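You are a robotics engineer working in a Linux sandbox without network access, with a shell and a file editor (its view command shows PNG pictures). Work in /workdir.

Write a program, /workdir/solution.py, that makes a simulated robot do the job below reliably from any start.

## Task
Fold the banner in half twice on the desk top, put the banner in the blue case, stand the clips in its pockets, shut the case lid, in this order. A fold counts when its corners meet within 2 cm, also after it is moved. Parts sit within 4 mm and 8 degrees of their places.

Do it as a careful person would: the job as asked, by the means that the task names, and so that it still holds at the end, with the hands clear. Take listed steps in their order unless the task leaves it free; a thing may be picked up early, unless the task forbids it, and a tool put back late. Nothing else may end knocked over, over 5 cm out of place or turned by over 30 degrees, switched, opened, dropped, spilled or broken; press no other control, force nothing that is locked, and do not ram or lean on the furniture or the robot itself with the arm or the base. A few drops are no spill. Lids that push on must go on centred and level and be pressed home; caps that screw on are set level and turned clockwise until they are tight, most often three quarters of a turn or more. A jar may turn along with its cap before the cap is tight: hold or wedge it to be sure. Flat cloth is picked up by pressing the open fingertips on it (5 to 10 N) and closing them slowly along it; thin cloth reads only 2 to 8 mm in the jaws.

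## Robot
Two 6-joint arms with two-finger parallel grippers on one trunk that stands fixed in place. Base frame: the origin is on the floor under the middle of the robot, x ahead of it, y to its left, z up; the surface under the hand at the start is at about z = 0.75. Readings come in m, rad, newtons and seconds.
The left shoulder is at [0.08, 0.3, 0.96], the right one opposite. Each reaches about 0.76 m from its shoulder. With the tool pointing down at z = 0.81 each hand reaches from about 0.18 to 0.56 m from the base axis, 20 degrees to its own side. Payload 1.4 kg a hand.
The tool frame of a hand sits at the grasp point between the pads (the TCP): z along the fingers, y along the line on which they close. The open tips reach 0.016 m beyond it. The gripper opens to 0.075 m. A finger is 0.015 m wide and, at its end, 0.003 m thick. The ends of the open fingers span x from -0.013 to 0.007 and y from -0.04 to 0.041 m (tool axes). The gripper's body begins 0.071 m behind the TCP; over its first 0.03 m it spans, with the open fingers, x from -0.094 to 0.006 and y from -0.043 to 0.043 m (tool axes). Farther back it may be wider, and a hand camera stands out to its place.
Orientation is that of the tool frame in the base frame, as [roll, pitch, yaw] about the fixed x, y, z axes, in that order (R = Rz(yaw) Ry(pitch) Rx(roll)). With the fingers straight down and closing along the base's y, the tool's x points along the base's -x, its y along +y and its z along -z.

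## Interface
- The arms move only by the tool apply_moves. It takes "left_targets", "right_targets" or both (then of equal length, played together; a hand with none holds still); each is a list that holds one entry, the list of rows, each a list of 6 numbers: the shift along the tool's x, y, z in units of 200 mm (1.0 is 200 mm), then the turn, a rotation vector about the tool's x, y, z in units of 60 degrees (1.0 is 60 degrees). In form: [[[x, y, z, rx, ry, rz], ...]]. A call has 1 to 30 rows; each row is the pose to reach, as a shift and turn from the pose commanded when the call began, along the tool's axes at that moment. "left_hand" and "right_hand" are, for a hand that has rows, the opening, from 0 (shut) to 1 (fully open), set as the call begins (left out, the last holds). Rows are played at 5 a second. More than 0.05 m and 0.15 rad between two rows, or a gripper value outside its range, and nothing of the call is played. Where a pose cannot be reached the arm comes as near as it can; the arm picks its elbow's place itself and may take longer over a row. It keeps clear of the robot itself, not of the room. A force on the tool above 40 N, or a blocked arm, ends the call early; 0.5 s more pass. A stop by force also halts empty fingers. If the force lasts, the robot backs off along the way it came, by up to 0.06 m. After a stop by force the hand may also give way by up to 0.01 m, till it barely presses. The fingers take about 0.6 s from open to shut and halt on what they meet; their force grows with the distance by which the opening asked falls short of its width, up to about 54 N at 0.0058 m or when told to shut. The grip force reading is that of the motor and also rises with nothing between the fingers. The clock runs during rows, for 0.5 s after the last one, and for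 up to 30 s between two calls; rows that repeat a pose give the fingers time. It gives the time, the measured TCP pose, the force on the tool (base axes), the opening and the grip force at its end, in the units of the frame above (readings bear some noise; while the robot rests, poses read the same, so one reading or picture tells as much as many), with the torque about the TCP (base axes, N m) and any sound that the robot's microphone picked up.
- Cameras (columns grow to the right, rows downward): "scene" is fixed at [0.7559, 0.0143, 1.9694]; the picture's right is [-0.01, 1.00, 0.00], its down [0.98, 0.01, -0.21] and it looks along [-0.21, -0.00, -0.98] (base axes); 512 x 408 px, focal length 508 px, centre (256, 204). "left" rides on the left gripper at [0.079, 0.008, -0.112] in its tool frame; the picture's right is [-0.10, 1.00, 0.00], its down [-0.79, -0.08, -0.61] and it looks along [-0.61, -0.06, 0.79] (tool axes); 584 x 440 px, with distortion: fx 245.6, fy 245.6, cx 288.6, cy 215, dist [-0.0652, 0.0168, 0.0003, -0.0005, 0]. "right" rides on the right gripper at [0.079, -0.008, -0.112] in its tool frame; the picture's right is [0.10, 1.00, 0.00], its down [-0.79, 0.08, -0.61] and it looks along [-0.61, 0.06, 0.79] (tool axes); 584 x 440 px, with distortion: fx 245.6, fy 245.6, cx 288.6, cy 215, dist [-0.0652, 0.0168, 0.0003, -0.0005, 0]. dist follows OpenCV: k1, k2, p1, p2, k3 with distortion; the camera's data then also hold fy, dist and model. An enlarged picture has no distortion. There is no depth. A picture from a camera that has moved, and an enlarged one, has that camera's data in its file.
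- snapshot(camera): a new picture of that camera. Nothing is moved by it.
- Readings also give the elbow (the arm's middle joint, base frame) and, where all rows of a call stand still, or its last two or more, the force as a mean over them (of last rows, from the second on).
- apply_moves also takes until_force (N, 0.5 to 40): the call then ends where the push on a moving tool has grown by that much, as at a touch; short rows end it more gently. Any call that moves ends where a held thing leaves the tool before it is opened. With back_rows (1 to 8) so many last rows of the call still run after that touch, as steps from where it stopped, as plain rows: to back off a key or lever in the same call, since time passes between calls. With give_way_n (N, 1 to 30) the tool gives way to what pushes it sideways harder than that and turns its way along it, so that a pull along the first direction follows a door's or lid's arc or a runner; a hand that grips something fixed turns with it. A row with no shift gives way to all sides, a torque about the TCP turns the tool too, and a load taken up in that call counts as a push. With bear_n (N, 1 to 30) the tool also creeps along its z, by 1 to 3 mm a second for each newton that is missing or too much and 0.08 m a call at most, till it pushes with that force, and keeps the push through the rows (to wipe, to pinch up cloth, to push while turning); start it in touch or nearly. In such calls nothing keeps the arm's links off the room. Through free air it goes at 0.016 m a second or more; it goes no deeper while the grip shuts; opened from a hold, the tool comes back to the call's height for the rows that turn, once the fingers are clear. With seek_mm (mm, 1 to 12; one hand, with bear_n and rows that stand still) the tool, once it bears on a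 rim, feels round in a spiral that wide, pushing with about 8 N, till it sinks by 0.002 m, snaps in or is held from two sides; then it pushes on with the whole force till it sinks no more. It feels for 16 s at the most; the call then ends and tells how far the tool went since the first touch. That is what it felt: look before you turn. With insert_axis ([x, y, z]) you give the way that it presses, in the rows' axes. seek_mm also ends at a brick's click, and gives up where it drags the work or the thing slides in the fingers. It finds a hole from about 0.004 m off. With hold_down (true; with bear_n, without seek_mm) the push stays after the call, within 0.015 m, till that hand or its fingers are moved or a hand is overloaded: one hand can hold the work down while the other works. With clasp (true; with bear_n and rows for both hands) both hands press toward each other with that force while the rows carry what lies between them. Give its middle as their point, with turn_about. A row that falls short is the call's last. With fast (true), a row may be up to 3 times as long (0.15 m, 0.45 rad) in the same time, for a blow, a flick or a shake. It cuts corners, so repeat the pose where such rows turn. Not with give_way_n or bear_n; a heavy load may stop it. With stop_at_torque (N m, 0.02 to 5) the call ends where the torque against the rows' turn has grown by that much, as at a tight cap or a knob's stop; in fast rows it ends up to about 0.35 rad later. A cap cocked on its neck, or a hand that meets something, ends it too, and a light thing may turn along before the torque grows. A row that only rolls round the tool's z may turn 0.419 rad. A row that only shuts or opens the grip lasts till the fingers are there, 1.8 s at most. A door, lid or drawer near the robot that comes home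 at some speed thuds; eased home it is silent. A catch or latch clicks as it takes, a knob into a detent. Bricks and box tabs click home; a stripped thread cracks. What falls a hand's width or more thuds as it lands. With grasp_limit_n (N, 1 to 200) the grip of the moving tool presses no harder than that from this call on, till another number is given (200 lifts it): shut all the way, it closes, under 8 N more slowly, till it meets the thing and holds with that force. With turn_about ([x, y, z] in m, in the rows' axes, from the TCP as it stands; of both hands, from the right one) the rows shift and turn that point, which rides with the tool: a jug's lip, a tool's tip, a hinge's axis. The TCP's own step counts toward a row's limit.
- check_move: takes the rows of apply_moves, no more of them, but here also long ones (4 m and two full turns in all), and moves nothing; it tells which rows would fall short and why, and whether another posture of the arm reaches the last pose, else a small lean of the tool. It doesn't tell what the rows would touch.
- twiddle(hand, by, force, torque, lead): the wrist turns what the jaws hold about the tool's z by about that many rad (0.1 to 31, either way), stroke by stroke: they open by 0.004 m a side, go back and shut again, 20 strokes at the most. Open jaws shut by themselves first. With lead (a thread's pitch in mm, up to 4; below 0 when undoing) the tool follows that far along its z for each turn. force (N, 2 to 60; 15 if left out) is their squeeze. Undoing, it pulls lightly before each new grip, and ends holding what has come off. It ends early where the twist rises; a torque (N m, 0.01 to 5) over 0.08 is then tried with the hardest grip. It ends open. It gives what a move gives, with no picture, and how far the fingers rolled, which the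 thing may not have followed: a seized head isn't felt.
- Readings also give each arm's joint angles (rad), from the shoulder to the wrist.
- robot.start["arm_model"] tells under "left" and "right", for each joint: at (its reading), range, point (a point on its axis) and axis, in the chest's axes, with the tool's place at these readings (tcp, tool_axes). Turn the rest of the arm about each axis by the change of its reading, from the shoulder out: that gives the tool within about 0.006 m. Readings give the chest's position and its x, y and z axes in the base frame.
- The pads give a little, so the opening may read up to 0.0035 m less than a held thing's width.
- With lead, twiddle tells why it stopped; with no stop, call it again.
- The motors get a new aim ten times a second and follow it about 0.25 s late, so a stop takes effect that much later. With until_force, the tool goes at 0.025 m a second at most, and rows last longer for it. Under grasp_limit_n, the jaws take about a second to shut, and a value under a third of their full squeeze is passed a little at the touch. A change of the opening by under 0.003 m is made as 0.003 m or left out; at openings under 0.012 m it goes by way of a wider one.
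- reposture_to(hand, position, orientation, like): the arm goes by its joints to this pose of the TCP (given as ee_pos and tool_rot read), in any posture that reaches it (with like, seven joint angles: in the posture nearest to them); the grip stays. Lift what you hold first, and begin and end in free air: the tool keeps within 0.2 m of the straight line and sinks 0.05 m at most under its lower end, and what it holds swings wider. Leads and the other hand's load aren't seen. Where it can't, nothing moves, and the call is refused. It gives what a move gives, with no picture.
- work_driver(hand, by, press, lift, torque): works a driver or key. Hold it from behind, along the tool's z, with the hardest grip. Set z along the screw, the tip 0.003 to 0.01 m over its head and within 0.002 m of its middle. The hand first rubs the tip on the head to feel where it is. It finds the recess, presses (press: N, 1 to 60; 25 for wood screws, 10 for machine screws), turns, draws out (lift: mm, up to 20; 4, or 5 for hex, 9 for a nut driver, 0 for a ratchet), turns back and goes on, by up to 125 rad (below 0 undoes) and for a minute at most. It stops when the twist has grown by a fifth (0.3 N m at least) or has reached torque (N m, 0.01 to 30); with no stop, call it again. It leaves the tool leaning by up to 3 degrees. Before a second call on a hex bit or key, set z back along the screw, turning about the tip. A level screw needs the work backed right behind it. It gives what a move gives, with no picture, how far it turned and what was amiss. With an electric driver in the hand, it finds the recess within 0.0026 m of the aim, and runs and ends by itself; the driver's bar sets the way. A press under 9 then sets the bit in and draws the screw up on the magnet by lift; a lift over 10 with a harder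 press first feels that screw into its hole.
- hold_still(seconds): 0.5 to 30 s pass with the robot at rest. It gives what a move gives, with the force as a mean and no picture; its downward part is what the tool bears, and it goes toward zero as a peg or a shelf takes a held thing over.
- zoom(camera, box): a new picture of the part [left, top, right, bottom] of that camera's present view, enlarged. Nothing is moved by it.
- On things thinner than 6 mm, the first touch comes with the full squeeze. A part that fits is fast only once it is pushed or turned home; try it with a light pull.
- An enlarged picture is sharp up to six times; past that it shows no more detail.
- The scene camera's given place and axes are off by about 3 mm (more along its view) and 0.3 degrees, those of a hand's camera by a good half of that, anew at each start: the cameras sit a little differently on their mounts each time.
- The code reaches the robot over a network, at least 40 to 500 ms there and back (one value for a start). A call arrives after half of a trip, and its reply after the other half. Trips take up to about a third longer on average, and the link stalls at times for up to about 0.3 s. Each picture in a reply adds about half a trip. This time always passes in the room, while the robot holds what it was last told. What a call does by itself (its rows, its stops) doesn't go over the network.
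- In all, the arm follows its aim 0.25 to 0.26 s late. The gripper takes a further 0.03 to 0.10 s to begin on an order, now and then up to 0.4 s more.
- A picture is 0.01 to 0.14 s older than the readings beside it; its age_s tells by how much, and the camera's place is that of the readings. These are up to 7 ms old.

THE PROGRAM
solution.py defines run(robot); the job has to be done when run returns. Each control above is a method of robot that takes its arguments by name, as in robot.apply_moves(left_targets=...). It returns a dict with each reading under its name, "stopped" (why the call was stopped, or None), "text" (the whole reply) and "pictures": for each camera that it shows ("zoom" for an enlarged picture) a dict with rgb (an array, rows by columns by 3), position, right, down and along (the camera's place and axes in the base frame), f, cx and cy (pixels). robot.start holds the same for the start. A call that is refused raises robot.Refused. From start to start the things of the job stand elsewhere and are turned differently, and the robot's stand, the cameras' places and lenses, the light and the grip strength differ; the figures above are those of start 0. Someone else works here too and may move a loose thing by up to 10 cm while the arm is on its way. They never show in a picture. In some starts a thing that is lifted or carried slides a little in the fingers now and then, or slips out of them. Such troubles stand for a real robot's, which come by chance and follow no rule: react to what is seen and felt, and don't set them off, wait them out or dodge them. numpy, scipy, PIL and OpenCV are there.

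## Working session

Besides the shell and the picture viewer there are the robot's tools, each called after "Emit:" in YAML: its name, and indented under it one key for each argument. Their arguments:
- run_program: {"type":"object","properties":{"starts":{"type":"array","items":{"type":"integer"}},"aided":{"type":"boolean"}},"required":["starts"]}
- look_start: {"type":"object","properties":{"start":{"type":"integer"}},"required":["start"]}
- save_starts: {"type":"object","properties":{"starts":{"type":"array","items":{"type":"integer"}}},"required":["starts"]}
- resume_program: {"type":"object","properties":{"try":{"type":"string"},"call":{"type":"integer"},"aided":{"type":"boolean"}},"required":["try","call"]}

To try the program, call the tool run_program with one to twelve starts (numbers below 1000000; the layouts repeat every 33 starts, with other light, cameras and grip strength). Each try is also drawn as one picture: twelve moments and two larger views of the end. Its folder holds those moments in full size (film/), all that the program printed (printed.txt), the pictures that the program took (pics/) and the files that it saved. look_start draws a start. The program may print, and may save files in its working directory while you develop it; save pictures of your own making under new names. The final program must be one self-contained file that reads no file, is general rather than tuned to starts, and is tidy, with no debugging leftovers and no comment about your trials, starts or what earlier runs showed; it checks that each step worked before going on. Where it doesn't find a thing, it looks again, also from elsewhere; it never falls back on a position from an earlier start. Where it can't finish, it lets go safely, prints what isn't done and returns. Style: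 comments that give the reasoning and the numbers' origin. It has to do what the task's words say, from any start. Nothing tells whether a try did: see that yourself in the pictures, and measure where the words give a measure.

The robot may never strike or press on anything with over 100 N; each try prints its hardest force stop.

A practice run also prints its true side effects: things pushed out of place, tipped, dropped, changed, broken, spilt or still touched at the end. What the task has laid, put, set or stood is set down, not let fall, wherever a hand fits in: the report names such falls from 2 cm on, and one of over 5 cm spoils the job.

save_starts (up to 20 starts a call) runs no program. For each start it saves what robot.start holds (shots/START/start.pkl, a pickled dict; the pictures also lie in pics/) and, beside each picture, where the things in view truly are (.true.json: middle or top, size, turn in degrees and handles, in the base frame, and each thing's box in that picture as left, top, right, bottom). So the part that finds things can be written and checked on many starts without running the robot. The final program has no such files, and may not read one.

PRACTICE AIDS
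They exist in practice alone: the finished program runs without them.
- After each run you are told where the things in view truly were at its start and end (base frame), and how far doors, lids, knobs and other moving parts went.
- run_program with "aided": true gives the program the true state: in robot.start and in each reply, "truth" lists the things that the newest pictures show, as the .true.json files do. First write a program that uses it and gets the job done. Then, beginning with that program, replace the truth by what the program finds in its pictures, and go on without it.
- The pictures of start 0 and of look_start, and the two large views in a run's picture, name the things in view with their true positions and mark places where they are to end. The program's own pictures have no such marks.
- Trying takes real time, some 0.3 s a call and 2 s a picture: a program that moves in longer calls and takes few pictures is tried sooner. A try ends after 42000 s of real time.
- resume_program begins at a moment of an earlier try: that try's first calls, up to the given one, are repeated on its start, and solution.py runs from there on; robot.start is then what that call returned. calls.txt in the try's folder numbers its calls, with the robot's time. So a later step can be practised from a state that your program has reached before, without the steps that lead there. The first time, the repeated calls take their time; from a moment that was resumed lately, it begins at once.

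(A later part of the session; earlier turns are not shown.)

```bash
cd /workdir && cat src/50_cloth.py src/55_spread.py src/60_fold.py
```

```text
# ---------------------------------------------------------------------------------------------
# Handling cloth
# ---------------------------------------------------------------------------------------------

PINCH_DEPTH = 0.02  # the arm gives about 0.4 N for each millimetre, so this presses with some 8 N
NARROW = np.radians(50)
LAYER = 0.0015  # what each layer adds to a stack's height
HANG_BACK = 0.065  # the banner hangs this far before the place to which its lower edge is drawn


class Pinch:
    """A way for a hand to pinch the cloth at a tip of its outline.

    One fingertip stands on the cloth, the other on the desk just outside it. The hand follows inward as they close,
    so the first stays where it is and the second pushes all layers up between them.
    """

    def __init__(self, hand, tip, yaw, tilt, opening, stack):
        self.hand, self.tip, self.yaw, self.tilt, self.opening, self.stack = hand, tip, yaw, tilt, opening, stack
        closing = across(heading(yaw))
        self.closing = closing if closing @ tip.inward >= 0 else -closing
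        askew = np.arccos(min(self.closing @ tip.inward, 1))
        # Closing askew, the fingers stand farther in so that the inner one is still on the cloth.
        self.inset = (opening / 2 - 0.006 + 0.011 * askew * (tip.angle > NARROW)) * tip.inward
        self.sweep = self.closing * opening / 2 * min(1.0, np.sqrt(2) * np.cos(askew))
        # Tilted only about the line on which they close, the fingertips differ in height by just the stack's.
        self.axes = turn(np.append(-across(self.closing), 0) * stack / opening) @ tool(yaw, tilt)
        self.cost, self.anchor = 0.0, None

    def pose(self, rise, shift=(0, 0)):
        """The pose with the fingertips this far above the desk."""
        return at(self.tip.place + self.inset + shift, rise) - TIP * self.axes[:, 2], self.axes


class Lane:
    """A strip of the desk along which the banner is drawn out; its trailing edge comes to rest at the origin."""

    def __init__(self, origin, slant):
        self.origin, self.slant = np.array(origin), slant
        self.ahead, self.left = heading(slant), across(heading(slant))

    def point(self, ahead, left=0.0):
        return self.origin + ahead * self.ahead + left * self.left


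class Grasp:
    """Both hands holding the banner side by side: their axes when the pair faces ahead, their span, the cloth's drop."""

    def __init__(self, axes, span, drop):
        self.axes, self.span, self.drop = axes, span, drop

    def poses(self, lane, ahead, height):
        return {hand: fingertips_at(hand, at(lane.point(ahead, SIDE[hand] * self.span / 2), height),
                                    yawed(lane.slant) @ self.axes[hand]) for hand in HANDS}

    def stations(self, far):
        """Ahead and height from the hang on: the lower edge grazes the desk, so it trails instead of tucking under."""
        return [(-HANG_BACK, self.drop + 0.03), (-0.015, self.drop - 0.02), (0.125, self.drop - 0.1),
                (far, max(self.drop - far - 0.01, 0.012))]


class ClothHands(Crew):
    """The moves that spreading, folding and stowing have in common."""

    def holds(self, hand):
        """Shut on nothing the jaws read 0; a single layer reads about 0.8 mm."""
        return 0.0004 < self.arms.gap(hand) < 0.025

    def look(self):
        self.park()
        view = self.eyes.banner()
        dbg_view(view, self)
        return view

    def pinch_choices(self, hand, tip, slack=1.0, opening=0.04, layers=1, later=None):
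        """The pinches that the arm can make at a tip, best first.

        slack tells how freely the closing line may be turned; later is a place and a turn to which the grip has to go.
        """
        out, choices = outward(hand, tip.place), []
        # A blunt tip is gathered from its point inward; a narrow one is simply taken between the fingers.
        best = bearing(tip.inward) + (np.pi / 2 if tip.angle > NARROW else 0)
        for off in np.radians(np.arange(-180, 180, 10)):
            yaw = out + wrap(best + off - out)
            if abs(yaw - out) > MOST_TWIST or abs(wrap(off, np.pi)) > 2 * slack:
                continue
            cost = abs(wrap(off, np.pi)) / slack + 0.2 * abs(yaw - out)
            if later:
                cost += 8 * max(0.0, abs(wrap(yaw + later[1] - outward(hand, later[0]))) - MOST_TWIST + 0.05)
            for tilt in np.arange(0, 0.81, 0.1):
                pinch = Pinch(hand, tip, yaw, tilt, opening, layers * LAYER)
                if all(joint_room(hand, *pinch.pose(rise, shift)) > 0.08 for rise, shift in ((-0.015, pinch.sweep), (0.04, 0))):
                    pinch.cost = cost + tilt / 0.4
                    choices.append(pinch)
        return [pinch for pinch in sorted(choices, key=lambda pinch: pinch.cost)[:60]
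                if self.case.clearance(hand, pinch.pose(0)) > 0.01
                and min(self.case.clearance(hand, pinch.pose(rise), walls=False) for rise in (0, 0.1)) > 0.03]

    @staticmethod
    def pair_of(left, right):
        """The best two of the hands' choices that leave room between the arms, or None."""
        for pair in sorted(product(left, right), key=lambda pair: pair[0].cost + pair[1].cost)[:900]:
            if all(between_arms({p.hand: p.pose(rise, p.sweep) for p in pair}) > 0.012 for rise in (0, 0.05)):
                return pair
        return None

    def pinch(self, pinches, flat=False):
        """Make these pinches; one that comes up empty is made once more, larger. Returns whether all hold.

        On flat cloth the hand's own camera finds the corner anew, and each pinch notes where on the cloth it holds.
        """
        arms, open_hands = self.arms, list(pinches)
        self.travel({p.hand: p.pose(0.04) for p in pinches}, {p.hand: p.opening for p in pinches}, 0.12, wait=1)
        for _ in range(2):
            for p in open_hands if flat else ():
                corner = self.eyes.corner(p.hand, p.tip, 0.025, p.stack)
                if corner is None:
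                    return False
                p.tip = corner
            self._press_and_close(open_hands)
            open_hands = [p for p in open_hands if not self.holds(p.hand)]
            if not open_hands:
                return True
            for p in open_hands:
                vars(p).update(vars(Pinch(p.hand, p.tip, p.yaw, p.tilt, p.opening + 0.015, p.stack)))
                p.inset = p.inset + (0 if flat else 0.008) * p.tip.inward
            arms.follow({p.hand: [p.pose(0.04)] for p in open_hands}, 0.1, {p.hand: p.opening for p in open_hands}, wait=2)
        return False

    def _press_and_close(self, pinches):
        arms = self.arms
        arms.follow({p.hand: [p.pose(0.012)] for p in pinches}, 0.1, wait=1)
        # Going on the same way, the joints keep the same lag, so what is off here can be taken out on the way down.
        shifts = {p.hand: (p.pose(0.012)[0] - arms.pose(p.hand)[0])[:2] for p in pinches}
        arms.follow({p.hand: [p.pose(-PINCH_DEPTH, shifts[p.hand])] for p in pinches}, 0.07)
        for p in pinches:
            p.anchor = fingertips(arms.pose(p.hand))[:2] + p.sweep
        dbg_pinch(self, pinches, 'press')
        for share in (0.5, 1.0):
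            arms.play({p.hand: [p.pose(-PINCH_DEPTH, shifts[p.hand] + share * p.sweep)] for p in pinches},
                      {p.hand: p.opening * (1 - share) for p in pinches}, grasp_limit_n=30)
        dbg_pinch(self, pinches, 'shut')
        arms.follow({p.hand: [p.pose(0.025, p.sweep)] for p in pinches}, 0.12)
        dbg_pinch(self, pinches, 'up')

    def let_go(self):
        """Set down what the hands hold, in the middle of the free desk if it hangs from them, and draw them back."""
        arms = self.arms
        holding = [hand for hand in HANDS if self.holds(hand)]
        if any(fingertips(arms.pose(hand))[2] > DESK_Z + 0.045 for hand in holding):
            self.park([hand for hand in HANDS if hand not in holding])
            paths = {}
            for hand in holding:
                place = np.array([self.edge + 0.17, self.case.place[1] + 0.38 + 0.1 * SIDE[hand]])
                axes, height = tool(outward(hand, place)), arms.aim[hand][0][2] - DESK_Z
                paths[hand] = [fingertips_at(hand, at(place, share * height + 0.015), axes) for share in (0.8, 0.4, 0)]
            arms.follow(paths, 0.2)
        if holding:
            arms.grip(dict.fromkeys(holding, 0.04))
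        self.park()

    def carry(self, stations, speed=0.2, **options):
        """Both hands through a list of pairs of poses. Returns whether both still hold."""
        stopped = self.arms.follow({hand: [station[hand] for station in stations] for hand in HANDS}, speed, **options)
        return not stopped and all(map(self.holds, HANDS))

    def span(self):
        return norm(fingertips(self.arms.pose("left")) - fingertips(self.arms.pose("right")))

    def lanes(self, width, rest, far, also=None):
        """The lanes beside the case for a cloth this wide, those first in which the arms stretch least.

        also is a further place in the lane, as ahead and left, that the right hand will have to reach.
        """
        def strain(lane):
            reaches = [norm(lane.point(far, SIDE[hand] * (width / 2 - 0.024)) - ARM_ROOT[hand]) for hand in HANDS]
            reaches += [norm(lane.point(*also) - ARM_ROOT["right"])] if also else []
            return sum(max(0.0, reach - 0.5)**2 for reach in reaches) + 0.03 * lane.slant**2 + 0.004 * lane.origin[1]

        beside = self.case.place[1] + CASE_HALF + 0.035
        return sorted((Lane([self.edge + rest + 0.1 * slant, beside + aside + width / 2 * np.cos(slant)], slant)
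                       for slant in np.arange(0, 0.36, 0.05) for aside in np.arange(0, 0.55 - width, 0.01)), key=strain)

    def lane_for(self, grasp, lanes, stations):
        """The first of the lanes in which the right arm stays clear of case and lid."""
        def room(lane):
            poses = [grasp.poses(lane, *station)["right"] for station in stations]
            return min(min(self.case.clearance("right", pose, walls=False) - 0.03, self.case.clearance("right", pose) - 0.015)
                       for pose in poses)

        return next((lane for lane in lanes if room(lane) > 0), max(lanes, key=lambda lane: lane.origin[1]))

    def hang(self, grasp, lane):
        """Lift what both hands hold off the desk, turning the pair to face along the lane. Returns whether they hold."""
        left, right = (fingertips(self.arms.aim[hand]) for hand in HANDS)
        middle, slant = (left + right) / 2, wrap(bearing(left - right) - np.pi / 2)
        goal, span = at(lane.point(-HANG_BACK), grasp.drop + 0.06), norm((left - right)[:2])
        stations = []
        for share in np.linspace(0, 1, 7)[1:]:
            # The pair turns before it is high, where the forearms would be in each other's way.
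            turned = min(1.0, 1.5 * share)
            way = Lane((middle + (goal - middle) * share)[:2], slant + (lane.slant - slant) * turned)
            station = {}
            for hand, start in zip(HANDS, (left, right)):
                before = yawed(-slant) @ self.arms.aim[hand][1]
                axes = yawed(way.slant) @ turn(turn_between(before, grasp.axes[hand]) * turned) @ before
                place = way.point(0, SIDE[hand] * (span + (grasp.span - span) * share) / 2)
                station[hand] = fingertips_at(hand, np.append(place, start[2] + (goal[2] - start[2]) * share**0.8), axes)
            stations.append(station)
        return self.carry(stations, 0.25)

    def shake(self, swings):
        """A few jerks make layers that cling to each other fall open."""
        rows = {hand: [within_reach(hand, (self.arms.aim[hand][0] + swing * share, self.arms.aim[hand][1]))
                       for share in (1, 1, 0, 0, 1, 1, 0, 0, 1, 0)] for hand, swing in swings.items()}
        self.arms.play_all(rows, wait=6)
        return all(map(self.holds, swings))

    def shake_out(self, lane):
        return self.shake({hand: np.append(0.05 * lane.ahead - 0.015 * SIDE[hand] * lane.left, -0.03) for hand in HANDS})
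# ---------------------------------------------------------------------------------------------
# Spreading the banner out
# ---------------------------------------------------------------------------------------------

DIAGONAL = np.hypot(LONG, SHORT)
GRIP_INSET = 0.024  # a pinched corner is held about this far from both its edges


class Spreader(ClothHands):
    """Opens the heap out: by a corner, then by the diagonal, then by an edge.

    Each time the banner is hung and laid down again, the part that hung lowest lies nearest to the robot, and smooth.
    """

    def take_diagonal(self, view):
        """Hung by a corner, the banner's lowest point is the opposite one: lay that down and take it too."""
        arms = self.arms
        tips = sorted(view.tips or [view.tip_toward([-1, 0])], key=lambda tip: tip.angle - 5 * norm(tip.place - view.middle))
        choices = [(choice, tip) for tip in tips[:4] for choice in self.pinch_choices("left", tip)[:1]]
        if not choices:
            return self.fetch(view)
        pinch, _ = min(choices, key=lambda c: 0.3 * c[0].cost + c[1].angle - 5 * norm(c[1].place - view.middle))
        if not self.pinch([pinch]):
            return False
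        x, y = self.edge + 0.1, max(self.case.place[1] + 0.17, -0.15)
        path = [((pinch.tip.place + [x, y + 0.2]) / 2, 0.3), ((x, y), 0.52), ((x, y + 0.1), 0.43), ((x, y + 0.27), 0.28),
                ((x, y + 0.39), 0.19)]
        path = [fingertips_at("left", at(*station), tool(outward("left", station[0]))) for station in path]
        if arms.go("left", *path[:2], speed=0.3, wait=2) or not self.shake({"left": np.array([0.0, 0.05, -0.06])}):
            return False
        dbg_hung(self, 'single')
        if arms.go("left", *path[2:], speed=0.3) or not self.holds("left"):
            return False
        view = self.eyes.banner()
        dbg_view(view, self)
        if not view.found:
            return False
        return self.pinch_any(self.pinch_choices("right", view.tip_toward(unit(view.middle - path[-1][0][:2]) + [0, -1])))

    def pinch_any(self, choices):
        return bool(choices) and self.pinch(choices[:1])

    def fetch(self, view):
        """With no tip in the left hand's reach, draw the banner nearer by any part of it."""
        for hand, toward in product(HANDS, ([-1, 0], [-1, 1], [-1, -1])):
            if self.pinch_any(self.pinch_choices(hand, view.tip_toward(toward))):
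                point = fingertips(self.arms.aim[hand])
                self.arms.go(hand, fingertips_at(hand, point + [-0.05, 0, 0.2], tool(outward(hand, point))))
                break
        return False

    @staticmethod
    def upper_edges(view):
        """Laid by its diagonal the banner is two triangles, one on the other. The short and long edge of the upper one.

        Only the front is printed, so the upper triangle is the one whose apex looks like the part where both overlap.
        """
        left, right = view.tip_toward([0.3, 1]), view.tip_toward([0.3, -1])
        along = unit(left.place - right.place)
        toward, middle = across(along), (left.place + right.place) / 2
        front_on_top = view.printed([middle - 0.14 * along + 0.03 * toward, middle + 0.14 * along + 0.03 * toward,
                                     middle + 0.14 * toward]) > 0.04
        best, most = [], -np.inf
        for apex in view.tips:
            height, offset = (apex.place - middle) @ toward, (apex.place - middle) @ along
            if height > 0.1:
                near, far = (left, right) if offset > 0 else (right, left)
                short = unit(near.place - apex.place)
                inward = across(short) * np.sign(across(short) @ (far.place - apex.place))
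                front = view.printed([apex.place + a * short + b * inward for a, b in product((0.01, 0.09), (0.012, 0.05))]) > 0.06
                worth = 1.0 * (front == front_on_top) + 5 * height - abs(apex.angle - np.pi / 2)
                if worth > most:
                    edges = [(left, apex), (apex, right)]
                    best, most = edges if offset > 0 else edges[::-1], worth
        return best

    @staticmethod
    def clean_edge(view, lane, length):
        """The trailing edge's two corners if they are square, that far apart and joined by a straight outline, or None."""
        left, right = (view.tip_toward(side * lane.left - lane.ahead) for side in (1, -1))
        along = unit(left.place - right.place)
        corners = [view.corner(Tip.square(tip.place, -across(along) - side * along), 0.015) for tip, side in ((left, 1), (right, -1))]
        if None in corners:
            return None
        bends = np.abs((view.stretch(corners[0].index, corners[1].index) - corners[0].place) @ across(along)).max()
        off = norm(corners[0].place - corners[1].place) - length
        log('edge', mm(corners[0].place), mm(corners[1].place), 'off', mm(off), 'bends', mm(bends), 'missing', mm([c.missing for c in corners]))
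        return corners if -0.02 < off < 0.012 and bends < 0.015 and max(corner.missing for corner in corners) < 0.008 else None

    def take(self, edges):
        """Pinch the first of these pairs of tips that the hands can reach. Returns whether both hold."""
        for tips in edges:
            pair = self.pair_of(*(self.pinch_choices(hand, tip, layers=2) for hand, tip in zip(HANDS, tips)))
            if pair:
                return self.pinch(pair)
        return False

    def hang_and_lay(self, least):
        """Hang the banner taut, shake it and lay it out. Returns the lane and the length of what was held, or None.

        least is the shortest that this can be.
        """
        arms = self.arms
        slant = bearing(arms.aim["left"][0] - arms.aim["right"][0]) - np.pi / 2
        # Hands that point nearly along their arms take least room; a twisted grip does no harm at this stage.
        axes = {hand: tool(np.clip(wrap(yaw_of(arms.aim[hand][1]) - slant) + 0.4 * SIDE[hand], -0.7, 0.7) - 0.4 * SIDE[hand])
                for hand in HANDS}
        drops = {SHORT: LONG - GRIP_INSET, LONG: SHORT - GRIP_INSET, DIAGONAL: LONG * SHORT / DIAGONAL}
        grasp = Grasp(axes, min(self.span() - 0.01, least - 0.09), drops[least])
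        lane = self.lanes(least, 0.06, 0.2)[0]
        if not self.hang(grasp, lane):
            return None
        grasp.span = max(grasp.span, least - 0.14)
        # The arms are soft: where the hands no longer follow, the cloth is taut.
        while grasp.span < DIAGONAL + 0.02 and self.span() > grasp.span - 0.016 - 0.2 * (grasp.span <= least - 0.14):
            grasp.span += 0.025
            if not self.carry([grasp.poses(lane, -HANG_BACK, grasp.drop + 0.06)], 0.1):
                return None
        grasp.span = self.span() - 0.005
        held = min(drops, key=lambda length: abs(length - 2 * GRIP_INSET - grasp.span))
        log('taut', mm(grasp.span), 'held', held)
        grasp.drop, far = drops[held], 0.22
        stations = grasp.stations(far) + [(far, 0.012)]
        lane = self.lane_for(grasp, self.lanes(grasp.span + 2 * GRIP_INSET, 0.04 if held == DIAGONAL else 0.07, far), stations[-2:])
        if not (self.carry([grasp.poses(lane, -HANG_BACK, grasp.drop + 0.07)]) and self.shake_out(lane)):
            return None
        dbg_hung(self, 'shaken')
        return (lane, held) if self.carry([grasp.poses(lane, *station) for station in stations], 0.17) else None

    def spread(self, rounds):
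        """Returns the two near corners once a short side lies smooth there with the print upward, or None."""
        laid, repeats = None, 0
        for _ in range(rounds):
            view = self.look()
            if not view.found:
                raise Trouble("the banner is nowhere on the desk")
            lane, held = laid or (None, None)
            edges = []
            if held == DIAGONAL:
                edges, repeats = self.upper_edges(view), 0
            elif held and view.area > 0.055 and repeats < 3:
                corners = self.clean_edge(view, lane, held)
                if corners and held == SHORT and view.striped_edge(corners[0].place, corners[1].place):
                    return corners
                near = [view.tip_toward(side * lane.left - lane.ahead) for side in (1, -1)]
                far = [view.tip_toward(side * lane.left + lane.ahead) for side in (1, -1)]
                edges = [near] if held == SHORT else [(far[0], near[0]), (near[1], far[1])]
                repeats += corners is None
            log('ROUND', 'edge' if edges else 'diagonal', held)
            holding = self.take(edges) if edges else self.take_diagonal(view)
            laid = self.hang_and_lay(SHORT if edges else DIAGONAL) if holding else None
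            self.let_go()
        return None
# ---------------------------------------------------------------------------------------------
# Folding
# ---------------------------------------------------------------------------------------------


class Folder(Spreader):
    """Each fold: take an end by its corners, hang the banner, lay its lower half down, and bring the end back onto it."""

    def grasp_for(self, pinches, length, lane, free):
        """The grasp that keeps the pinches' yaw on the cloth, leaning apart or with the free hand turned as room requires."""
        left, right = pinches
        slant = bearing(left.anchor - right.anchor) - np.pi / 2
        span = norm(left.anchor - right.anchor) - 0.002
        drop = length - np.mean([(p.anchor - p.tip.place) @ heading(slant) for p in pinches])
        twists = [0, -0.4, 0.4, -0.8, 0.8, -1.2, 1.2] if free else [0]
        best, most = None, -np.inf
        for twist, *leans in sorted(product(twists, *[(0, 0.2, 0.35, 0.5)] * 2), key=lambda way: abs(way[0]) + 2 * (way[1] + way[2])):
            grasp = Grasp({p.hand: tool(p.yaw - slant + twist * (p.hand == free), lean) for p, lean in zip(pinches, leans)}, span, drop)
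            room = min(between_arms(grasp.poses(lane, *station)) for station in (grasp.stations(0.18)[0], (0.18, drop - 0.19), (0.03, 0.01)))
            if room > most:
                best, most = grasp, room
            if room > 0.015:
                break
        log('grasp', {h: (round(np.degrees(yaw_of(best.axes[h]))), round(float(np.arccos(-best.axes[h][2, 2])), 2)) for h in HANDS}, mm(most), 'span', mm(span), 'drop', mm(drop))
        return best

    def fold(self, tips, length, layers, lead):
        """Fold the banner by the end with these tips. Returns the lane and the lower corners as last seen, or None.

        The lead hand's corner is laid most exactly. After the first fold, the other hand holds no corner, only the fold.
        """
        width, half = norm(tips[0].place - tips[1].place), length / 2
        free = OTHER[lead] if layers > 1 else None
        far = half - 0.015
        lanes = self.lanes(width, 0.07, far, None if free else (GRIP_INSET, width / 2 - GRIP_INSET))
        turning = wrap(lanes[0].slant + np.pi / 2 - bearing(tips[0].place - tips[1].place))
        pinches = self.pair_of(*(
            self.pinch_choices(hand, tip, 1.2 if hand == free else 0.5, layers=layers,
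                               later=(lanes[0].point(0.03, SIDE[hand] * width / 2), turning)) for hand, tip in zip(HANDS, tips)))
        if pinches is None or not self.pinch(pinches, flat=True):
            return None
        # Where the hands hold the cloth, from the lead hand's corner, in the axes of the held end.
        end = Lane(pinches[HANDS.index(lead)].tip.place, bearing(pinches[0].tip.place - pinches[1].tip.place) - np.pi / 2)
        anchors = {p.hand: ((p.anchor - end.origin) @ end.ahead, (p.anchor - end.origin) @ end.left) for p in pinches}
        grasp = self.grasp_for(pinches, length, lanes[0], free)
        stations = grasp.stations(far)[:3] + [(far, grasp.drop - half - 0.005), (0.62 * half, 0.55 * half), (0.075, 0.055)]
        lane = self.lane_for(grasp, lanes, stations[3:] + [(0.02, 0.005)])
        log('lane', mm(lane.origin), round(lane.slant, 2), 'anchors', {h: mm(a) for h, a in anchors.items()})
        if not self.hang(grasp, lane):
            return None
        for attempt in range(3):
            if attempt and not (self.carry([grasp.poses(lane, 0.1, 0.6 * grasp.drop), grasp.poses(lane, -HANG_BACK, grasp.drop + 0.07)])
                                and self.shake_out(lane)):
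                return None
            self.arms.grip(dict.fromkeys(HANDS, 0.0))
            dbg_hung(self, 'hang')
            if not self.carry([grasp.poses(lane, *station) for station in stations], [0.15] * 4 + [0.12] * 2):
                return None
            corners = self.lower_corners(grasp, lane, width, layers, free)
            if corners:
                break
        else:
            self.carry([grasp.poses(lane, 0.1, 0.015)])
            return None
        slant = lane.slant if free else bearing(corners["left"] - corners["right"]) - np.pi / 2
        end = Lane(corners[lead], slant)

        def over(short, height):
            places = {hand: end.point(ahead + short, left - 0.002 * SIDE[hand] * (hand != lead)) for hand, (ahead, left) in anchors.items()}
            return {hand: fingertips_at(hand, at(places[hand], height), yawed(slant) @ grasp.axes[hand]) for hand in HANDS}

        if not self.carry([over(0.012, 0.028), over(0, 0.006 + 2 * layers * LAYER)], 0.06):
            return None
        self.arms.settle(HANDS, 0.0025, 2)
        dbg_release(self, 'down')
        self.arms.grip(dict.fromkeys(HANDS, 0.065))
        self.arms.follow({hand: [within_reach(hand, raised(self.arms.aim[hand], 0.05))] for hand in HANDS}, 0.1)
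        dbg_release(self, 'open')
        return Lane(end.point(0, -SIDE[lead] * width / 2), slant), corners

    def lower_corners(self, grasp, lane, width, layers, free):
        """The trailing edge's corners as the hands' cameras see them, or None if one is tucked under or isn't found."""
        corners = {}
        for ahead in (0.075, 0.05, 0.1):
            if ahead != 0.075 and not self.carry([grasp.poses(lane, ahead, 0.055)], 0.1):
                return None
            for hand in HANDS:
                if hand != free and hand not in corners:
                    expected = Tip.square(lane.point(0, SIDE[hand] * width / 2), lane.ahead - SIDE[hand] * lane.left)
                    corner = self.eyes.corner(hand, expected, 0.06, layers * LAYER)
                    if corner and corner.missing > 0.009:
                        return None
                    if corner:
                        corners[hand] = corner.place
            if len(corners) == (1 if free else 2):
                return corners if free or abs(norm(corners["left"] - corners["right"]) - SHORT) < 0.015 else None
        return None

    def fold_once(self, corners):
        """Short side onto short side. Returns the tips of the strip's left end if the corners meet, else None."""
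        folded = self.fold(corners, LONG, 1, "left")
        self.let_go()
        if folded is None:
            return None
        (lane, lower), view = folded, self.look()
        upper = view.found and view.striped_edge(lower["left"], lower["right"])
        if not upper:
            return None
        misses = [top - lower[hand] for hand, top in zip(HANDS, upper)]
        # Once the strip hangs from its left end, a sideways miss there skews the fold and shows at the other end.
        misses.append(misses[0] - 2 * SHORT / LONG * (misses[0] @ lane.left) * lane.ahead)
        log('FOLD1 seen', mm(misses))
        dbg_fold(self, 1)
        if max(map(norm, misses)) > 0.03:
            return None
        far = view.tip_toward(lane.left + lane.ahead)
        ends = [view.corner(Tip.square(place, ahead * lane.ahead - lane.left), 0.03) for place, ahead in ((far.place, -1), (lower["left"], 1))]
        return None if None in ends else ends

    def fold_again(self, tips):
        """The strip's left end onto its right one. Returns the packet's lane if its corners meet, else None."""
        folded = self.fold(tips, SHORT, 2, "right")
        self.let_go()
        if folded is None:
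            return None
        (lane, lower), view = folded, self.look()
        upper = view.found and view.striped_edge(lower["right"], lower["right"] + (SHORT / 2 - 0.01) * lane.ahead)
        log('FOLD2 seen', upper and mm(upper[0] - lower["right"]))
        dbg_fold(self, 2)
        return lane if upper and norm(upper[0] - lower["right"]) < 0.03 else None
```

```bash
cd /workdir && cat src/70_clips.py src/80_lid.py dev/dbg.py
```

```text
# ---------------------------------------------------------------------------------------------
# The clips
# ---------------------------------------------------------------------------------------------

CLIP_GRIP_HEIGHT = 0.016  # of the fingertips over the clip's foot: they stay above the pockets' frame
CLIP_HOVER = 0.045  # from here the hand camera sees all of the clip past the fingers


class Hold:
    """A way for a hand to hold a clip, and its cost: infinite where it cannot be done."""

    def __init__(self, hand, clip, room, exact=False):
        """room tells how free a pose is. An exact hold is upright and across the clip, as the pockets need it."""
        self.hand, self.clip, self.cost = hand, clip, np.inf
        out = outward(hand, clip.place)
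        quarters, offs, tilts = ((0, 2), [0], [0]) if exact else (range(4), (0, -0.25, 0.25, -0.5, 0.5), np.arange(0, 0.91, 0.1))
        for quarter, off, tilt in product(quarters, offs, tilts):
            yaw = out + wrap(clip.yaw + quarter * np.pi / 2 + off - out)
            cost = 1.2 * (quarter % 2) + 4 * abs(off) + 2 * tilt + 0.3 * abs(yaw - out)
            if cost < self.cost and abs(yaw - out) < 1.85:
                width = 2 * (CLIP_HALF[0] * abs(np.sin(yaw - clip.yaw)) + CLIP_HALF[1] * abs(np.cos(yaw - clip.yaw)))
                trial = copy(self)
                trial.yaw, trial.tilt, trial.opening, trial.twist = yaw, tilt, width + 0.018, quarter * np.pi / 2
                pose = trial.pose(clip.place, yaw)
                if joint_room(hand, *pose) > 0.05:
                    trial.cost = cost + 200 * max(0.0, 0.008 - room(pose, trial.opening))
                    if trial.cost < self.cost:
                        vars(self).update(vars(trial))

    def pose(self, place, yaw, rise=0.0):
        """The hand's pose when the held clip stands at a place. Tilted fingers reach a little past its middle."""
        axes = tool(yaw, self.tilt)
        height = CLIP_GRIP_HEIGHT - 0.004 * (self.tilt > 0)
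        tips = at(place + (0.003 * (self.tilt == 0) * -1 + 0.006 * self.tilt) * heading(yaw), height + rise)
        return tips - TIP * axes[:, 2], axes


class ClipHands(Crew):
    """Picks clips up, moves them about the desk and stands them in the pockets."""

    def __init__(self, arms, eyes):
        super().__init__(arms, eyes)
        self.obstacles = np.zeros((0, 2))  # outline points of what else lies on the desk

    def room(self, hand):
        def measure(pose, opening):
            point, axes = pose
            fingers = np.array([point + axes @ [x, side * (opening / 2 + 0.006), 0] for side in (-1, 1) for x in (-0.008, 0.003)])
            gaps = np.linalg.norm(fingers[:, None, :2] - self.obstacles, axis=-1) - 0.007
            return min(gaps.min(initial=1), self.case.clearance(hand, pose))
        return measure

    def sight(self, hand, place):
        """The clip nearest to a place as the hand's camera shows it, or None."""
        camera = self.eyes.from_hand(hand)
        patches = [patch for patch in orange_patches(camera) if norm(patch[0] - place) < 0.15]
        if not patches:
            return None
        clip, found = fit_clip(camera, *min(patches, key=lambda patch: norm(patch[0] - place)), foot_doubt=0.005)
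        log('sight', hand[0], ((clip.place - place) * 1000).round(), round(np.degrees(clip.yaw)), 'foot', round(clip.foot * 1000, 1), round(found, 2))
        return clip if found > 0.6 else None

    def pick(self, hand, clip, exact=False):
        """Returns the hold, or None if the clip wasn't got."""
        arms = self.arms
        for _ in range(3):
            hold = Hold(hand, clip, self.room(hand), exact)
            if hold.cost == np.inf:
                return None
            hover = hold.pose(clip.place, hold.yaw, CLIP_HOVER)
            self.travel({hand: within_reach(hand, hover)}, {hand: hold.opening}, wait=1)
            seen = self.sight(hand, clip.place)
            if seen is None:
                return None
            turned, moved, clip = wrap(seen.yaw - clip.yaw, np.pi), norm(seen.place - clip.place), seen
            if moved < 0.02 and abs(turned) < 0.25:
                break
        else:
            return None
        hold.yaw += turned
        hold.clip = clip
        arms.go(hand, hold.pose(clip.place, hold.yaw, clip.foot + 0.025), speed=0.1, wait=1)
        shift = (arms.aim[hand][0] - arms.pose(hand)[0])[:2]
        arms.go(hand, hold.pose(clip.place + shift, hold.yaw, clip.foot), speed=0.06)
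        log('pick', hand[0], clip.place.round(3), 'yaw', round(np.degrees(hold.yaw)), 'tilt', round(hold.tilt, 1), 'twist', round(hold.twist, 1), 'off', ((arms.pose(hand)[0] - hold.pose(clip.place, hold.yaw, clip.foot)[0]) * 1000).round(1))
        arms.grip({hand: 0.0}, grasp_limit_n=30)
        hold.high = arms.pose(hand)[0][2] - hold.pose(clip.place, hold.yaw, clip.foot)[0][2]
        log('gap', arms.gap(hand))
        if 0.019 < arms.gap(hand) < 0.05:
            return hold
        arms.grip({hand: hold.opening})
        return None

    def put(self, hold, place, yaw):
        """Stand the held clip on the desk, with the hand at the given yaw. Returns whether it came along."""
        arms, hand = self.arms, hold.hand
        self.travel({hand: within_reach(hand, hold.pose(place, yaw, 0.02))}, height=0.09)
        if arms.gap(hand) < 0.015:
            return False
        arms.go(hand, hold.pose(place, yaw, hold.high - 0.003), speed=0.05)
        log('put', hand[0], place.round(3), 'off', ((arms.pose(hand)[0] - hold.pose(place, yaw, hold.high)[0]) * 1000).round(1), arms.state[hand + '_force'])
        arms.grip({hand: hold.opening})
        arms.go(hand, within_reach(hand, hold.pose(place, yaw, 0.04)), speed=0.12)
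        return True

    def clear_lane(self, outline):
        """Move the clips that stand where the banner has to be spread to the bare desk farther left."""
        side = self.eyes.first_case.place[1]
        moved = False
        for _ in range(6):
            self.park()
            clips = self.eyes.clips()
            inside = [clip for clip in clips if clip.place[0] < self.edge + 0.38 and clip.place[1] < side + 0.72]
            if not inside:
                break
            clip = max(inside, key=lambda clip: clip.place[1])
            others = [other for other in clips if other is not clip]
            self.obstacles = np.vstack([outline] + [other.corners()[:, :2] for other in others])
            hold = self.pick("left", clip)
            if hold:
                spots = [np.array([self.edge + x, side + y]) for y in (0.79, 0.87) for x in np.arange(0.06, 0.34, 0.02)]
                free = [spot for spot in spots if all(norm(spot - other.place) > 0.075 for other in others)]
                spot = min(free, key=lambda spot: norm(spot - [self.edge + 0.1, side + 0.6]))
                self.put(hold, spot, outward("left", spot))
                moved = True
        return moved

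    def hand_over(self, hold):
        """Stand the clip that the left hand holds where the right can take it upright."""
        best, least = None, np.inf
        spots = product(np.arange(0.05, 0.3, 0.02), np.arange(0.21, 0.6, 0.02))
        for place in (np.array([self.edge + x, self.case.place[1] + y]) for x, y in spots):
            cost = max(norm(place - ARM_ROOT["right"]) - 0.42, 0) * 20 + norm(place - ARM_ROOT["left"])
            if cost < least and np.linalg.norm(self.obstacles - place, axis=1).min(initial=1) > 0.07:
                # Its length is to point toward the right arm, as far as the left hand's yaw allows.
                out = outward("left", place)
                yaw = out + np.clip(wrap(outward("right", place) + hold.twist - out, np.pi), -1.3 + hold.tilt, 1.3 - hold.tilt)
                if joint_room("left", *hold.pose(place, yaw)) > 0.12:
                    best, least = (place, yaw), cost
        return Clip(*best[0], best[1] - hold.twist) if self.put(hold, *best) else None

    def aim_at_pocket(self, pocket, yaw, seat):
        """Look with the right hand. Returns the clip's seat in it and the pose that stands the clip in the pocket.

        The seat is the shift of the clip's foot from the TCP and its turn, in the tool's axes. Case and clip are
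        measured in the same picture, so the errors of arm and camera drop out.
        """
        arms, eyes = self.arms, self.eyes
        camera, (point, axes) = eyes.from_hand("right"), arms.pose("right")
        colour, gripper = orangeness(camera.rgb), camera.hidden
        camera.hidden = gripper | (cv2.dilate((colour > 0.5).astype(np.uint8), disc(4)) > 0)
        change, _, found = eyes.register(camera, point, [0.006] * 3 + [0.02] * 3, (14, 8, 4, 3))
        # The hand truly is elsewhere by that change, so to the hand the case seems off the other way.
        back = turn(-change[3:])
        shift = point - back @ (point + change[:3])
        screen = self.case.solid().placed(shift, back).as_screen()
        seat, _, held = fit_edges(lambda v: (CLIP.placed(point + axes @ v[:3], axes @ turn(v[3:]) @ POINTING_DOWN) + screen, camera),
                                  seat, [0.003, 0.001, 0.003, 0.01, 0.03, 0.01], colour, (10, 5, 3), gripper)
        foot = shift + back @ self.case.point([POCKET_X, pocket, CASE_FLOOR])
        goal = back @ tool(yaw) @ turn(-seat[3:])
        log('aim seat', (seat[:3] * 1000).round(1), np.degrees(seat[3:]).round(1), round(held, 2), 'case', (change[:3] * 1000).round(1), np.degrees(change[3:]).round(1), round(found, 2),
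            'off', ((point + axes @ seat[:3] - foot) * 1000).round(1), np.degrees(turn_between(goal, axes)).round(1))
        return seat, (foot - goal @ seat[:3], goal)

    def insert(self, pocket):
        arms = self.arms
        place = self.case.point([POCKET_X, pocket, 0])
        out = outward("right", place)
        yaw = out + wrap(self.case.yaw + np.pi / 2 - out, np.pi)
        seat = np.array([-0.003, 0, TIP + CLIP_GRIP_HEIGHT, 0, 0, 0])
        self.travel({"right": (at(place, seat[2] + 0.055), tool(yaw))}, height=0.11, wait=1)
        for rise in (0.025, 0.014):
            seat, goal = self.aim_at_pocket(pocket, yaw, seat)
            arms.go("right", raised(goal, rise), speed=0.06, wait=1)
            arms.settle(["right"])
        seat, goal = self.aim_at_pocket(pocket, yaw, seat)
        arms.go("right", raised(goal, 0.011), speed=0.03)
        arms.settle(["right"])
        arms.go("right", raised(goal, -0.005), speed=0.03, wait=1)
        seat, goal = self.aim_at_pocket(pocket, yaw, seat)
        high = arms.pose("right")[0][2] - goal[0][2]
        log('high', round(high * 1000, 1), arms.state['right_force'])
        if high > 0.004:
            stopped = arms.play({"right": [arms.aim["right"]] * 3}, bear_n=8, seek_mm=5)
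            log('seek', arms.state['text'][-400:].replace('\n', ' '))
            arms.take_reading_as_aim("right")
            seat, goal = self.aim_at_pocket(pocket, yaw, seat)
        arms.grip({"right": 0.031})
        arms.go("right", raised(arms.aim["right"], 0.06), speed=0.1)
# ---------------------------------------------------------------------------------------------
# The lid
# ---------------------------------------------------------------------------------------------

TAB_GRIP = 0.27  # from the hinge to the middle of the tab


class LidHand(Crew):
    """Takes the tab by its sides, so that it can pivot between the pads, and eases the lid down."""

    def on_tab(self, angle, back=0.0):
        """The right hand's pose with the ends of its pads on the tab, drawn back along the fingers by so much."""
        tab = Case(*self.case.place, self.case.yaw, angle).on_lid(TAB_GRIP)
        for tilt in np.arange(0.7 * min(angle, 1.0), 1.5, 0.02):
            axes = tool(self.case.yaw, tilt)
            pose = tab - (0.007 + back) * axes[:, 2], axes
            if joint_room("right", tab - 0.007 * axes[:, 2], axes) > 0.12:
                break
        return pose

    def lower(self):
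        arms = self.arms
        self.travel({"right": self.on_tab(self.case.lid, 0.07)}, {"right": FULL_GAP}, wait=1)
        self.eyes.from_hand("right")
        arms.go("right", self.on_tab(self.case.lid), speed=0.08, wait=1)
        arms.settle(["right"], 0.002, 2)
        self.eyes.from_hand("right")
        arms.grip({"right": 0.0}, grasp_limit_n=12)
        show(arms, 'tab', ['right'])
        for part in np.array_split(np.linspace(self.case.lid, 0.06, 19)[1:], 3):
            arms.go("right", *[self.on_tab(angle) for angle in part], speed=0.13)
            show(arms, 'arc', ['right'])
            self.eyes.from_hand("right"); log([(t['name'], t.get('now'), t.get('centre')) for t in self.eyes.robot.last.get('truth', []) if 'case' in t['name']])
        arms.grip({"right": FULL_GAP})
        arms.go("right", raised(arms.aim["right"], 0.05), speed=0.12)

    def press(self):
        arms = self.arms
        spot, axes = self.case.point([-CASE_HALF + 0.015, 0, HINGE[2] + 0.002 + TIP]), tool(self.case.yaw)
        arms.go("right", (spot + UP * 0.035, axes), gap=0.0, speed=0.1, wait=2, grasp_limit_n=200)
        for depth in np.arange(-0.01, 0.08, 0.01):
            stopped = arms.go("right", (spot - UP * depth, axes), speed=0.03)
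            log('lid press', round(depth, 3), ((arms.pose("right")[0] - spot) * 1000).round(1), arms.state['right_force'], arms.state['text'][-150:].replace('\n', ' ') if 'ound' in arms.state['text'] else '', [k for k in arms.state if 'sound' in k])
            if stopped or 'click' in arms.state['text']:
                break
        arms.go("right", (spot + UP * 0.05, axes), speed=0.1)
import time as _time, pickle as _pickle
_T0=_time.time()
_A=[None]
def log(*x):
    t=_A[0].state['time'] if _A[0] else 0
    with open('log.txt','a') as f: print(f"[{t}|{_time.time()-_T0:.0f}]",*x,file=f)
def thing(r,name): return [t for t in r.get('truth',[]) if t['name']==name]
def show(a,tag,hands=HANDS):
    _A[0]=a
    for h in hands:
        p,R=a.pose(h)
        log(tag,h[0],p.round(3),'err',np.round((p-a.aim[h][0])*1000).astype(int),np.round(np.degrees(turn_between(a.aim[h][1],R))).astype(int),'F',a.state[h+'_force'],'gap',a.gap(h),(a.state['stopped'] or '')[:90])
def mm(v): return str(np.round(np.asarray(v)*1000).astype(int).tolist()).replace(' ','')
def corners(r):
    t=thing(r,'banner')
    return np.array(t[0]['own_corners']) if t else None
def ban(r,tag=''):
    t=thing(r,'banner')
    if t:
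        C=np.array(t[0]['own_corners'])
        log('  ban',tag,mm(C-[0,0,.75]),t[0].get('lies_open'),mm(t[0]['top_z']-.75),mm([norm(C[i]-C[(i+1)%4]) for i in range(4)])); return C
def hung(s,tag):
    s.eyes.robot.snapshot(camera='scene'); C=corners(s.eyes.robot.last)
    if C is not None: log('  ',tag,'corners-left',mm((C-s.arms.pose('left')[0])/10))
def proj0(c,p):
    d=np.array(p)-c['position']; z=d@c['along']
    return np.array([c['cx']+c['f']*(d@c['right'])/z,c['cy']+c['f']*(d@c['down'])/z])
def zoom_at(robot,c,p,half):
    u=proj0(c,p); r=half*c['f']/((np.array(p)-c['position'])@c['along'])
    box=[max(0,int(u[0]-r)),max(0,int(u[1]-r)),min(512,int(u[0]+r)),min(408,int(u[1]+r))]
    return robot.zoom(camera='scene',box=box)
def lean(hand,p,yaw=None,tmin=0.0,room=0.2):
    o=outward(hand,p)
    for t in np.arange(tmin,1.5,0.05):
        R=tool(o if yaw is None else yaw,t,o)
        if joint_room(hand,np.array(p),R)>room: return np.array(p),R
    log('unreachable',hand,p); return np.array(p),tool(o if yaw is None else yaw,0.6,o)
class Spy:
    "keeps the truth of the last picture"
    def __init__(s,r): s.r=r; s.start=r.start; s.last=r.start; s.Refused=r.Refused; s.n=0
    def __getattr__(s,k):
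        f=getattr(s.r,k)
        def g(*a,**kw):
            out=f(*a,**kw); s.n+=1
            s.t=out.get('time',getattr(s,'t',0))
            if out.get('pictures'): s.last=out
            if out.get('stopped'): log('STOP',k,out['stopped'][:160])
            return out
        return g
def run(robot):
    import traceback
    try: main(Spy(robot))
    except Exception: log(traceback.format_exc()[-900:])
_N=[0]
def save_view(v,label=''):
    im=np.ascontiguousarray(v.camera.sample(v.camera.rgb,v.chart.points)[...,::-1])
    px=lambda p:tuple(int(round(x)) for x in ((p-v.chart.low)/v.chart.cell)[::-1])
    if v.found:
        for p in v.line[::3]: cv2.circle(im,px(p),0,(0,255,0),-1)
        for t in v.tips:
            col=(0,0,255) if t.stripe>0.6 else (0,255,255)
            for e in t.edges: cv2.line(im,px(t.place),px(t.place+e*(0.05 if e is t.long_edge and t.stripe>.6 else 0.02)),col,2)
            cv2.putText(im,f'{np.degrees(t.angle):.0f}',px(t.place-0.016*t.inward),0,0.6,col,2)
    cv2.putText(im,label+f' A={v.area:.3f}',(3,im.shape[0]-8),0,0.7,(255,255,255),2)
    _N[0]+=1; cv2.imwrite(f'view{_N[0]:02d}.jpg',im)
CK={}
def checkpoint(tag,a,e,extra=None):
    A={k:v for k,v in vars(a).items() if k!='robot'}; A['state']={k:v for k,v in a.state.items() if k not in('pictures','truth')}
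    E={k:v for k,v in vars(e).items() if k not in('robot','arms','overview','case','first_case')}
    ov=dict(vars(e.overview)); ov['rgb']=e.overview.rgb.shape
    _pickle.dump(dict(n=a.robot.n,A=A,E=E,ov=ov,case=vars(e.case),first=vars(e.first_case),extra=extra,t=a.robot.t),open(f'ck_{tag}.pkl','wb'))
    log('checkpoint',tag,a.robot.n)
def restore(robot):
    import base64
    cks=[_pickle.loads(base64.b64decode(v)) for v in CK.values()]
    c=min(cks,key=lambda c:abs(c['t']-robot.start['time'])); log('restored',c['n'],c['t'],robot.start['time'])
    def mk(cls,d): o=cls.__new__(cls); vars(o).update(d); return o
    a=mk(Arms,c['A']); a.robot=robot; e=mk(Eyes,c['E']); e.robot,e.arms=robot,a
    e.overview=mk(Camera,c['ov']); e.overview.rgb=np.zeros(c['ov']['rgb'],np.uint8); e.case=mk(Case,c['case']); e.first_case=mk(Case,c['first'])
    robot.n=c['n']; _A[0]=a; robot.extra=c['extra']
    return a,e
def begin(robot):
    if CK and robot.start.get('time',1)>0: return restore(robot)
    a=Arms(robot); _A[0]=a; e=Eyes(robot,a)
    a.follow({k:[(a.aim[k][0]+[0,0,0.04],a.aim[k][1]),PARKED[k]] for k in HANDS},speed=0.4)
    e.find_case(); calibrate(e); checkpoint('cal',a,e)
    return a,e
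def start_no():
    import os,re
    return os.getcwd()
def which(robot):
    "layout number from the truth"
    b=thing(robot.start,'banner')[0]['own_corners'][0]
    return min(LAYOUTS,key=lambda k:norm(np.array(LAYOUTS[k])-b))
def tclips(robot): log('  true',[(t['centre'],t['yaw'],t['tilt']) for t in robot.last.get('truth',[]) if 'clip' in t['name'] or t['name']=='blue case'])
LAYOUTS={0: [0.41, 0.13, 0.774], 1: [0.371, 0.095, 0.752], 2: [0.264, 0.204, 0.766], 3: [0.355, 0.111, 0.76], 4: [0.384, 0.037, 0.776], 5: [0.43, -0.028, 0.779], 6: [0.461, 0.215, 0.751], 7: [0.455, 0.172, 0.764], 8: [0.339, 0.218, 0.768], 9: [0.455, 0.103, 0.768], 10: [0.451, 0.269, 0.766], 11: [0.374, 0.198, 0.764], 12: [0.416, 0.285, 0.763], 13: [0.463, 0.358, 0.768], 14: [0.434, 0.213, 0.751], 15: [0.409, 0.361, 0.765], 16: [0.43, -0.039, 0.76], 17: [0.359, 0.042, 0.765], 18: [0.434, 0.183, 0.754], 19: [0.412, 0.157, 0.77], 20: [0.351, 0.272, 0.754], 21: [0.394, 0.184, 0.766], 22: [0.449, 0.252, 0.764], 23: [0.359, 0.181, 0.765], 24: [0.354, 0.311, 0.776], 25: [0.341, 0.253, 0.765], 26: [0.44, 0.336, 0.768], 27: [0.438, 0.376, 0.759], 28: [0.355, 0.179, 0.762], 29: [0.404, -0.034, 0.76], 30: [0.4, 0.203, 0.773], 31: [0.424, 0.162, 0.751], 32: [0.388, 0.235, 0.758]}
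def dbg_view(v,s): save_view(v); ban(s.eyes.robot.last)
def dbg_hung(s,tag): hung(s,tag)
def dbg_corner(v,ex,c,hand):
    log('  corner',hand[0],'exp',mm(ex.place),'got',c and (mm(c.place-ex.place),mm(c.missing)))
    im=np.ascontiguousarray(v.camera.sample(v.camera.rgb,v.chart.points)[...,::-1])
    px=lambda p:tuple(int(round(x)) for x in ((p-v.chart.low)/v.chart.cell)[::-1])
    if v.found:
        for p in v.line[v.seen][::3]: cv2.circle(im,px(p),0,(0,255,0),-1)
    cv2.circle(im,px(ex.place),2,(255,255,0),-1)
    if c: cv2.circle(im,px(c.place),2,(0,0,255),-1)
    _N[0]+=1; cv2.imwrite(f'corner{_N[0]:02d}.jpg',im)
def dbg_pinch(s,ps,tag):
    a=s.arms
    for p in ps:
        q,R=a.pose(p.hand); t=fingertips((q,R))-p.pose(0)[0]-TIP*p.axes[:,2]
        p.note=(getattr(p,'note','') if tag!='press' else '')+f" {tag} {1000*t[:2]@p.closing:.0f},{1000*t[:2]@across(p.closing):.0f},{1000*t[2]:.0f}"
        if tag=='up': log('pinch',p.hand[0],mm(p.tip.place),f'ang {np.degrees(p.tip.angle):.0f} yaw {np.degrees(p.yaw):.0f} tilt {p.tilt:.1f} askew {np.degrees(np.arccos(min(1,p.closing@p.tip.inward))):.0f}',p.note,'gap',a.gap(p.hand))
        if tag=='up': s.eyes.robot.snapshot(camera=p.hand)
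def dbg_release(s,tag):
    a=s.arms
    for h in HANDS: s.eyes.robot.snapshot(camera=h)
    if tag=='down': log(' tips',[(mm(fingertips(a.pose(h))-[0,0,.75]),mm(a.pose(h)[0]-a.aim[h][0])) for h in HANDS]); ban(s.eyes.robot.last,'down')
def dbg_fold(s,n):
    C=corners(s.eyes.robot.last)
    if C is None: return
    if n==1:
        i=np.argsort(C[:,1]); log('FOLD1 true',mm(C[i[2]]-C[i[3]]),mm(C[i[0]]-C[i[1]]))
    else: log('FOLD2 true',mm(max(norm(p-q) for p in C for q in C)),mm(C-C.mean(0)))
    checkpoint(f'fold{n}',s.arms,s.eyes)
```

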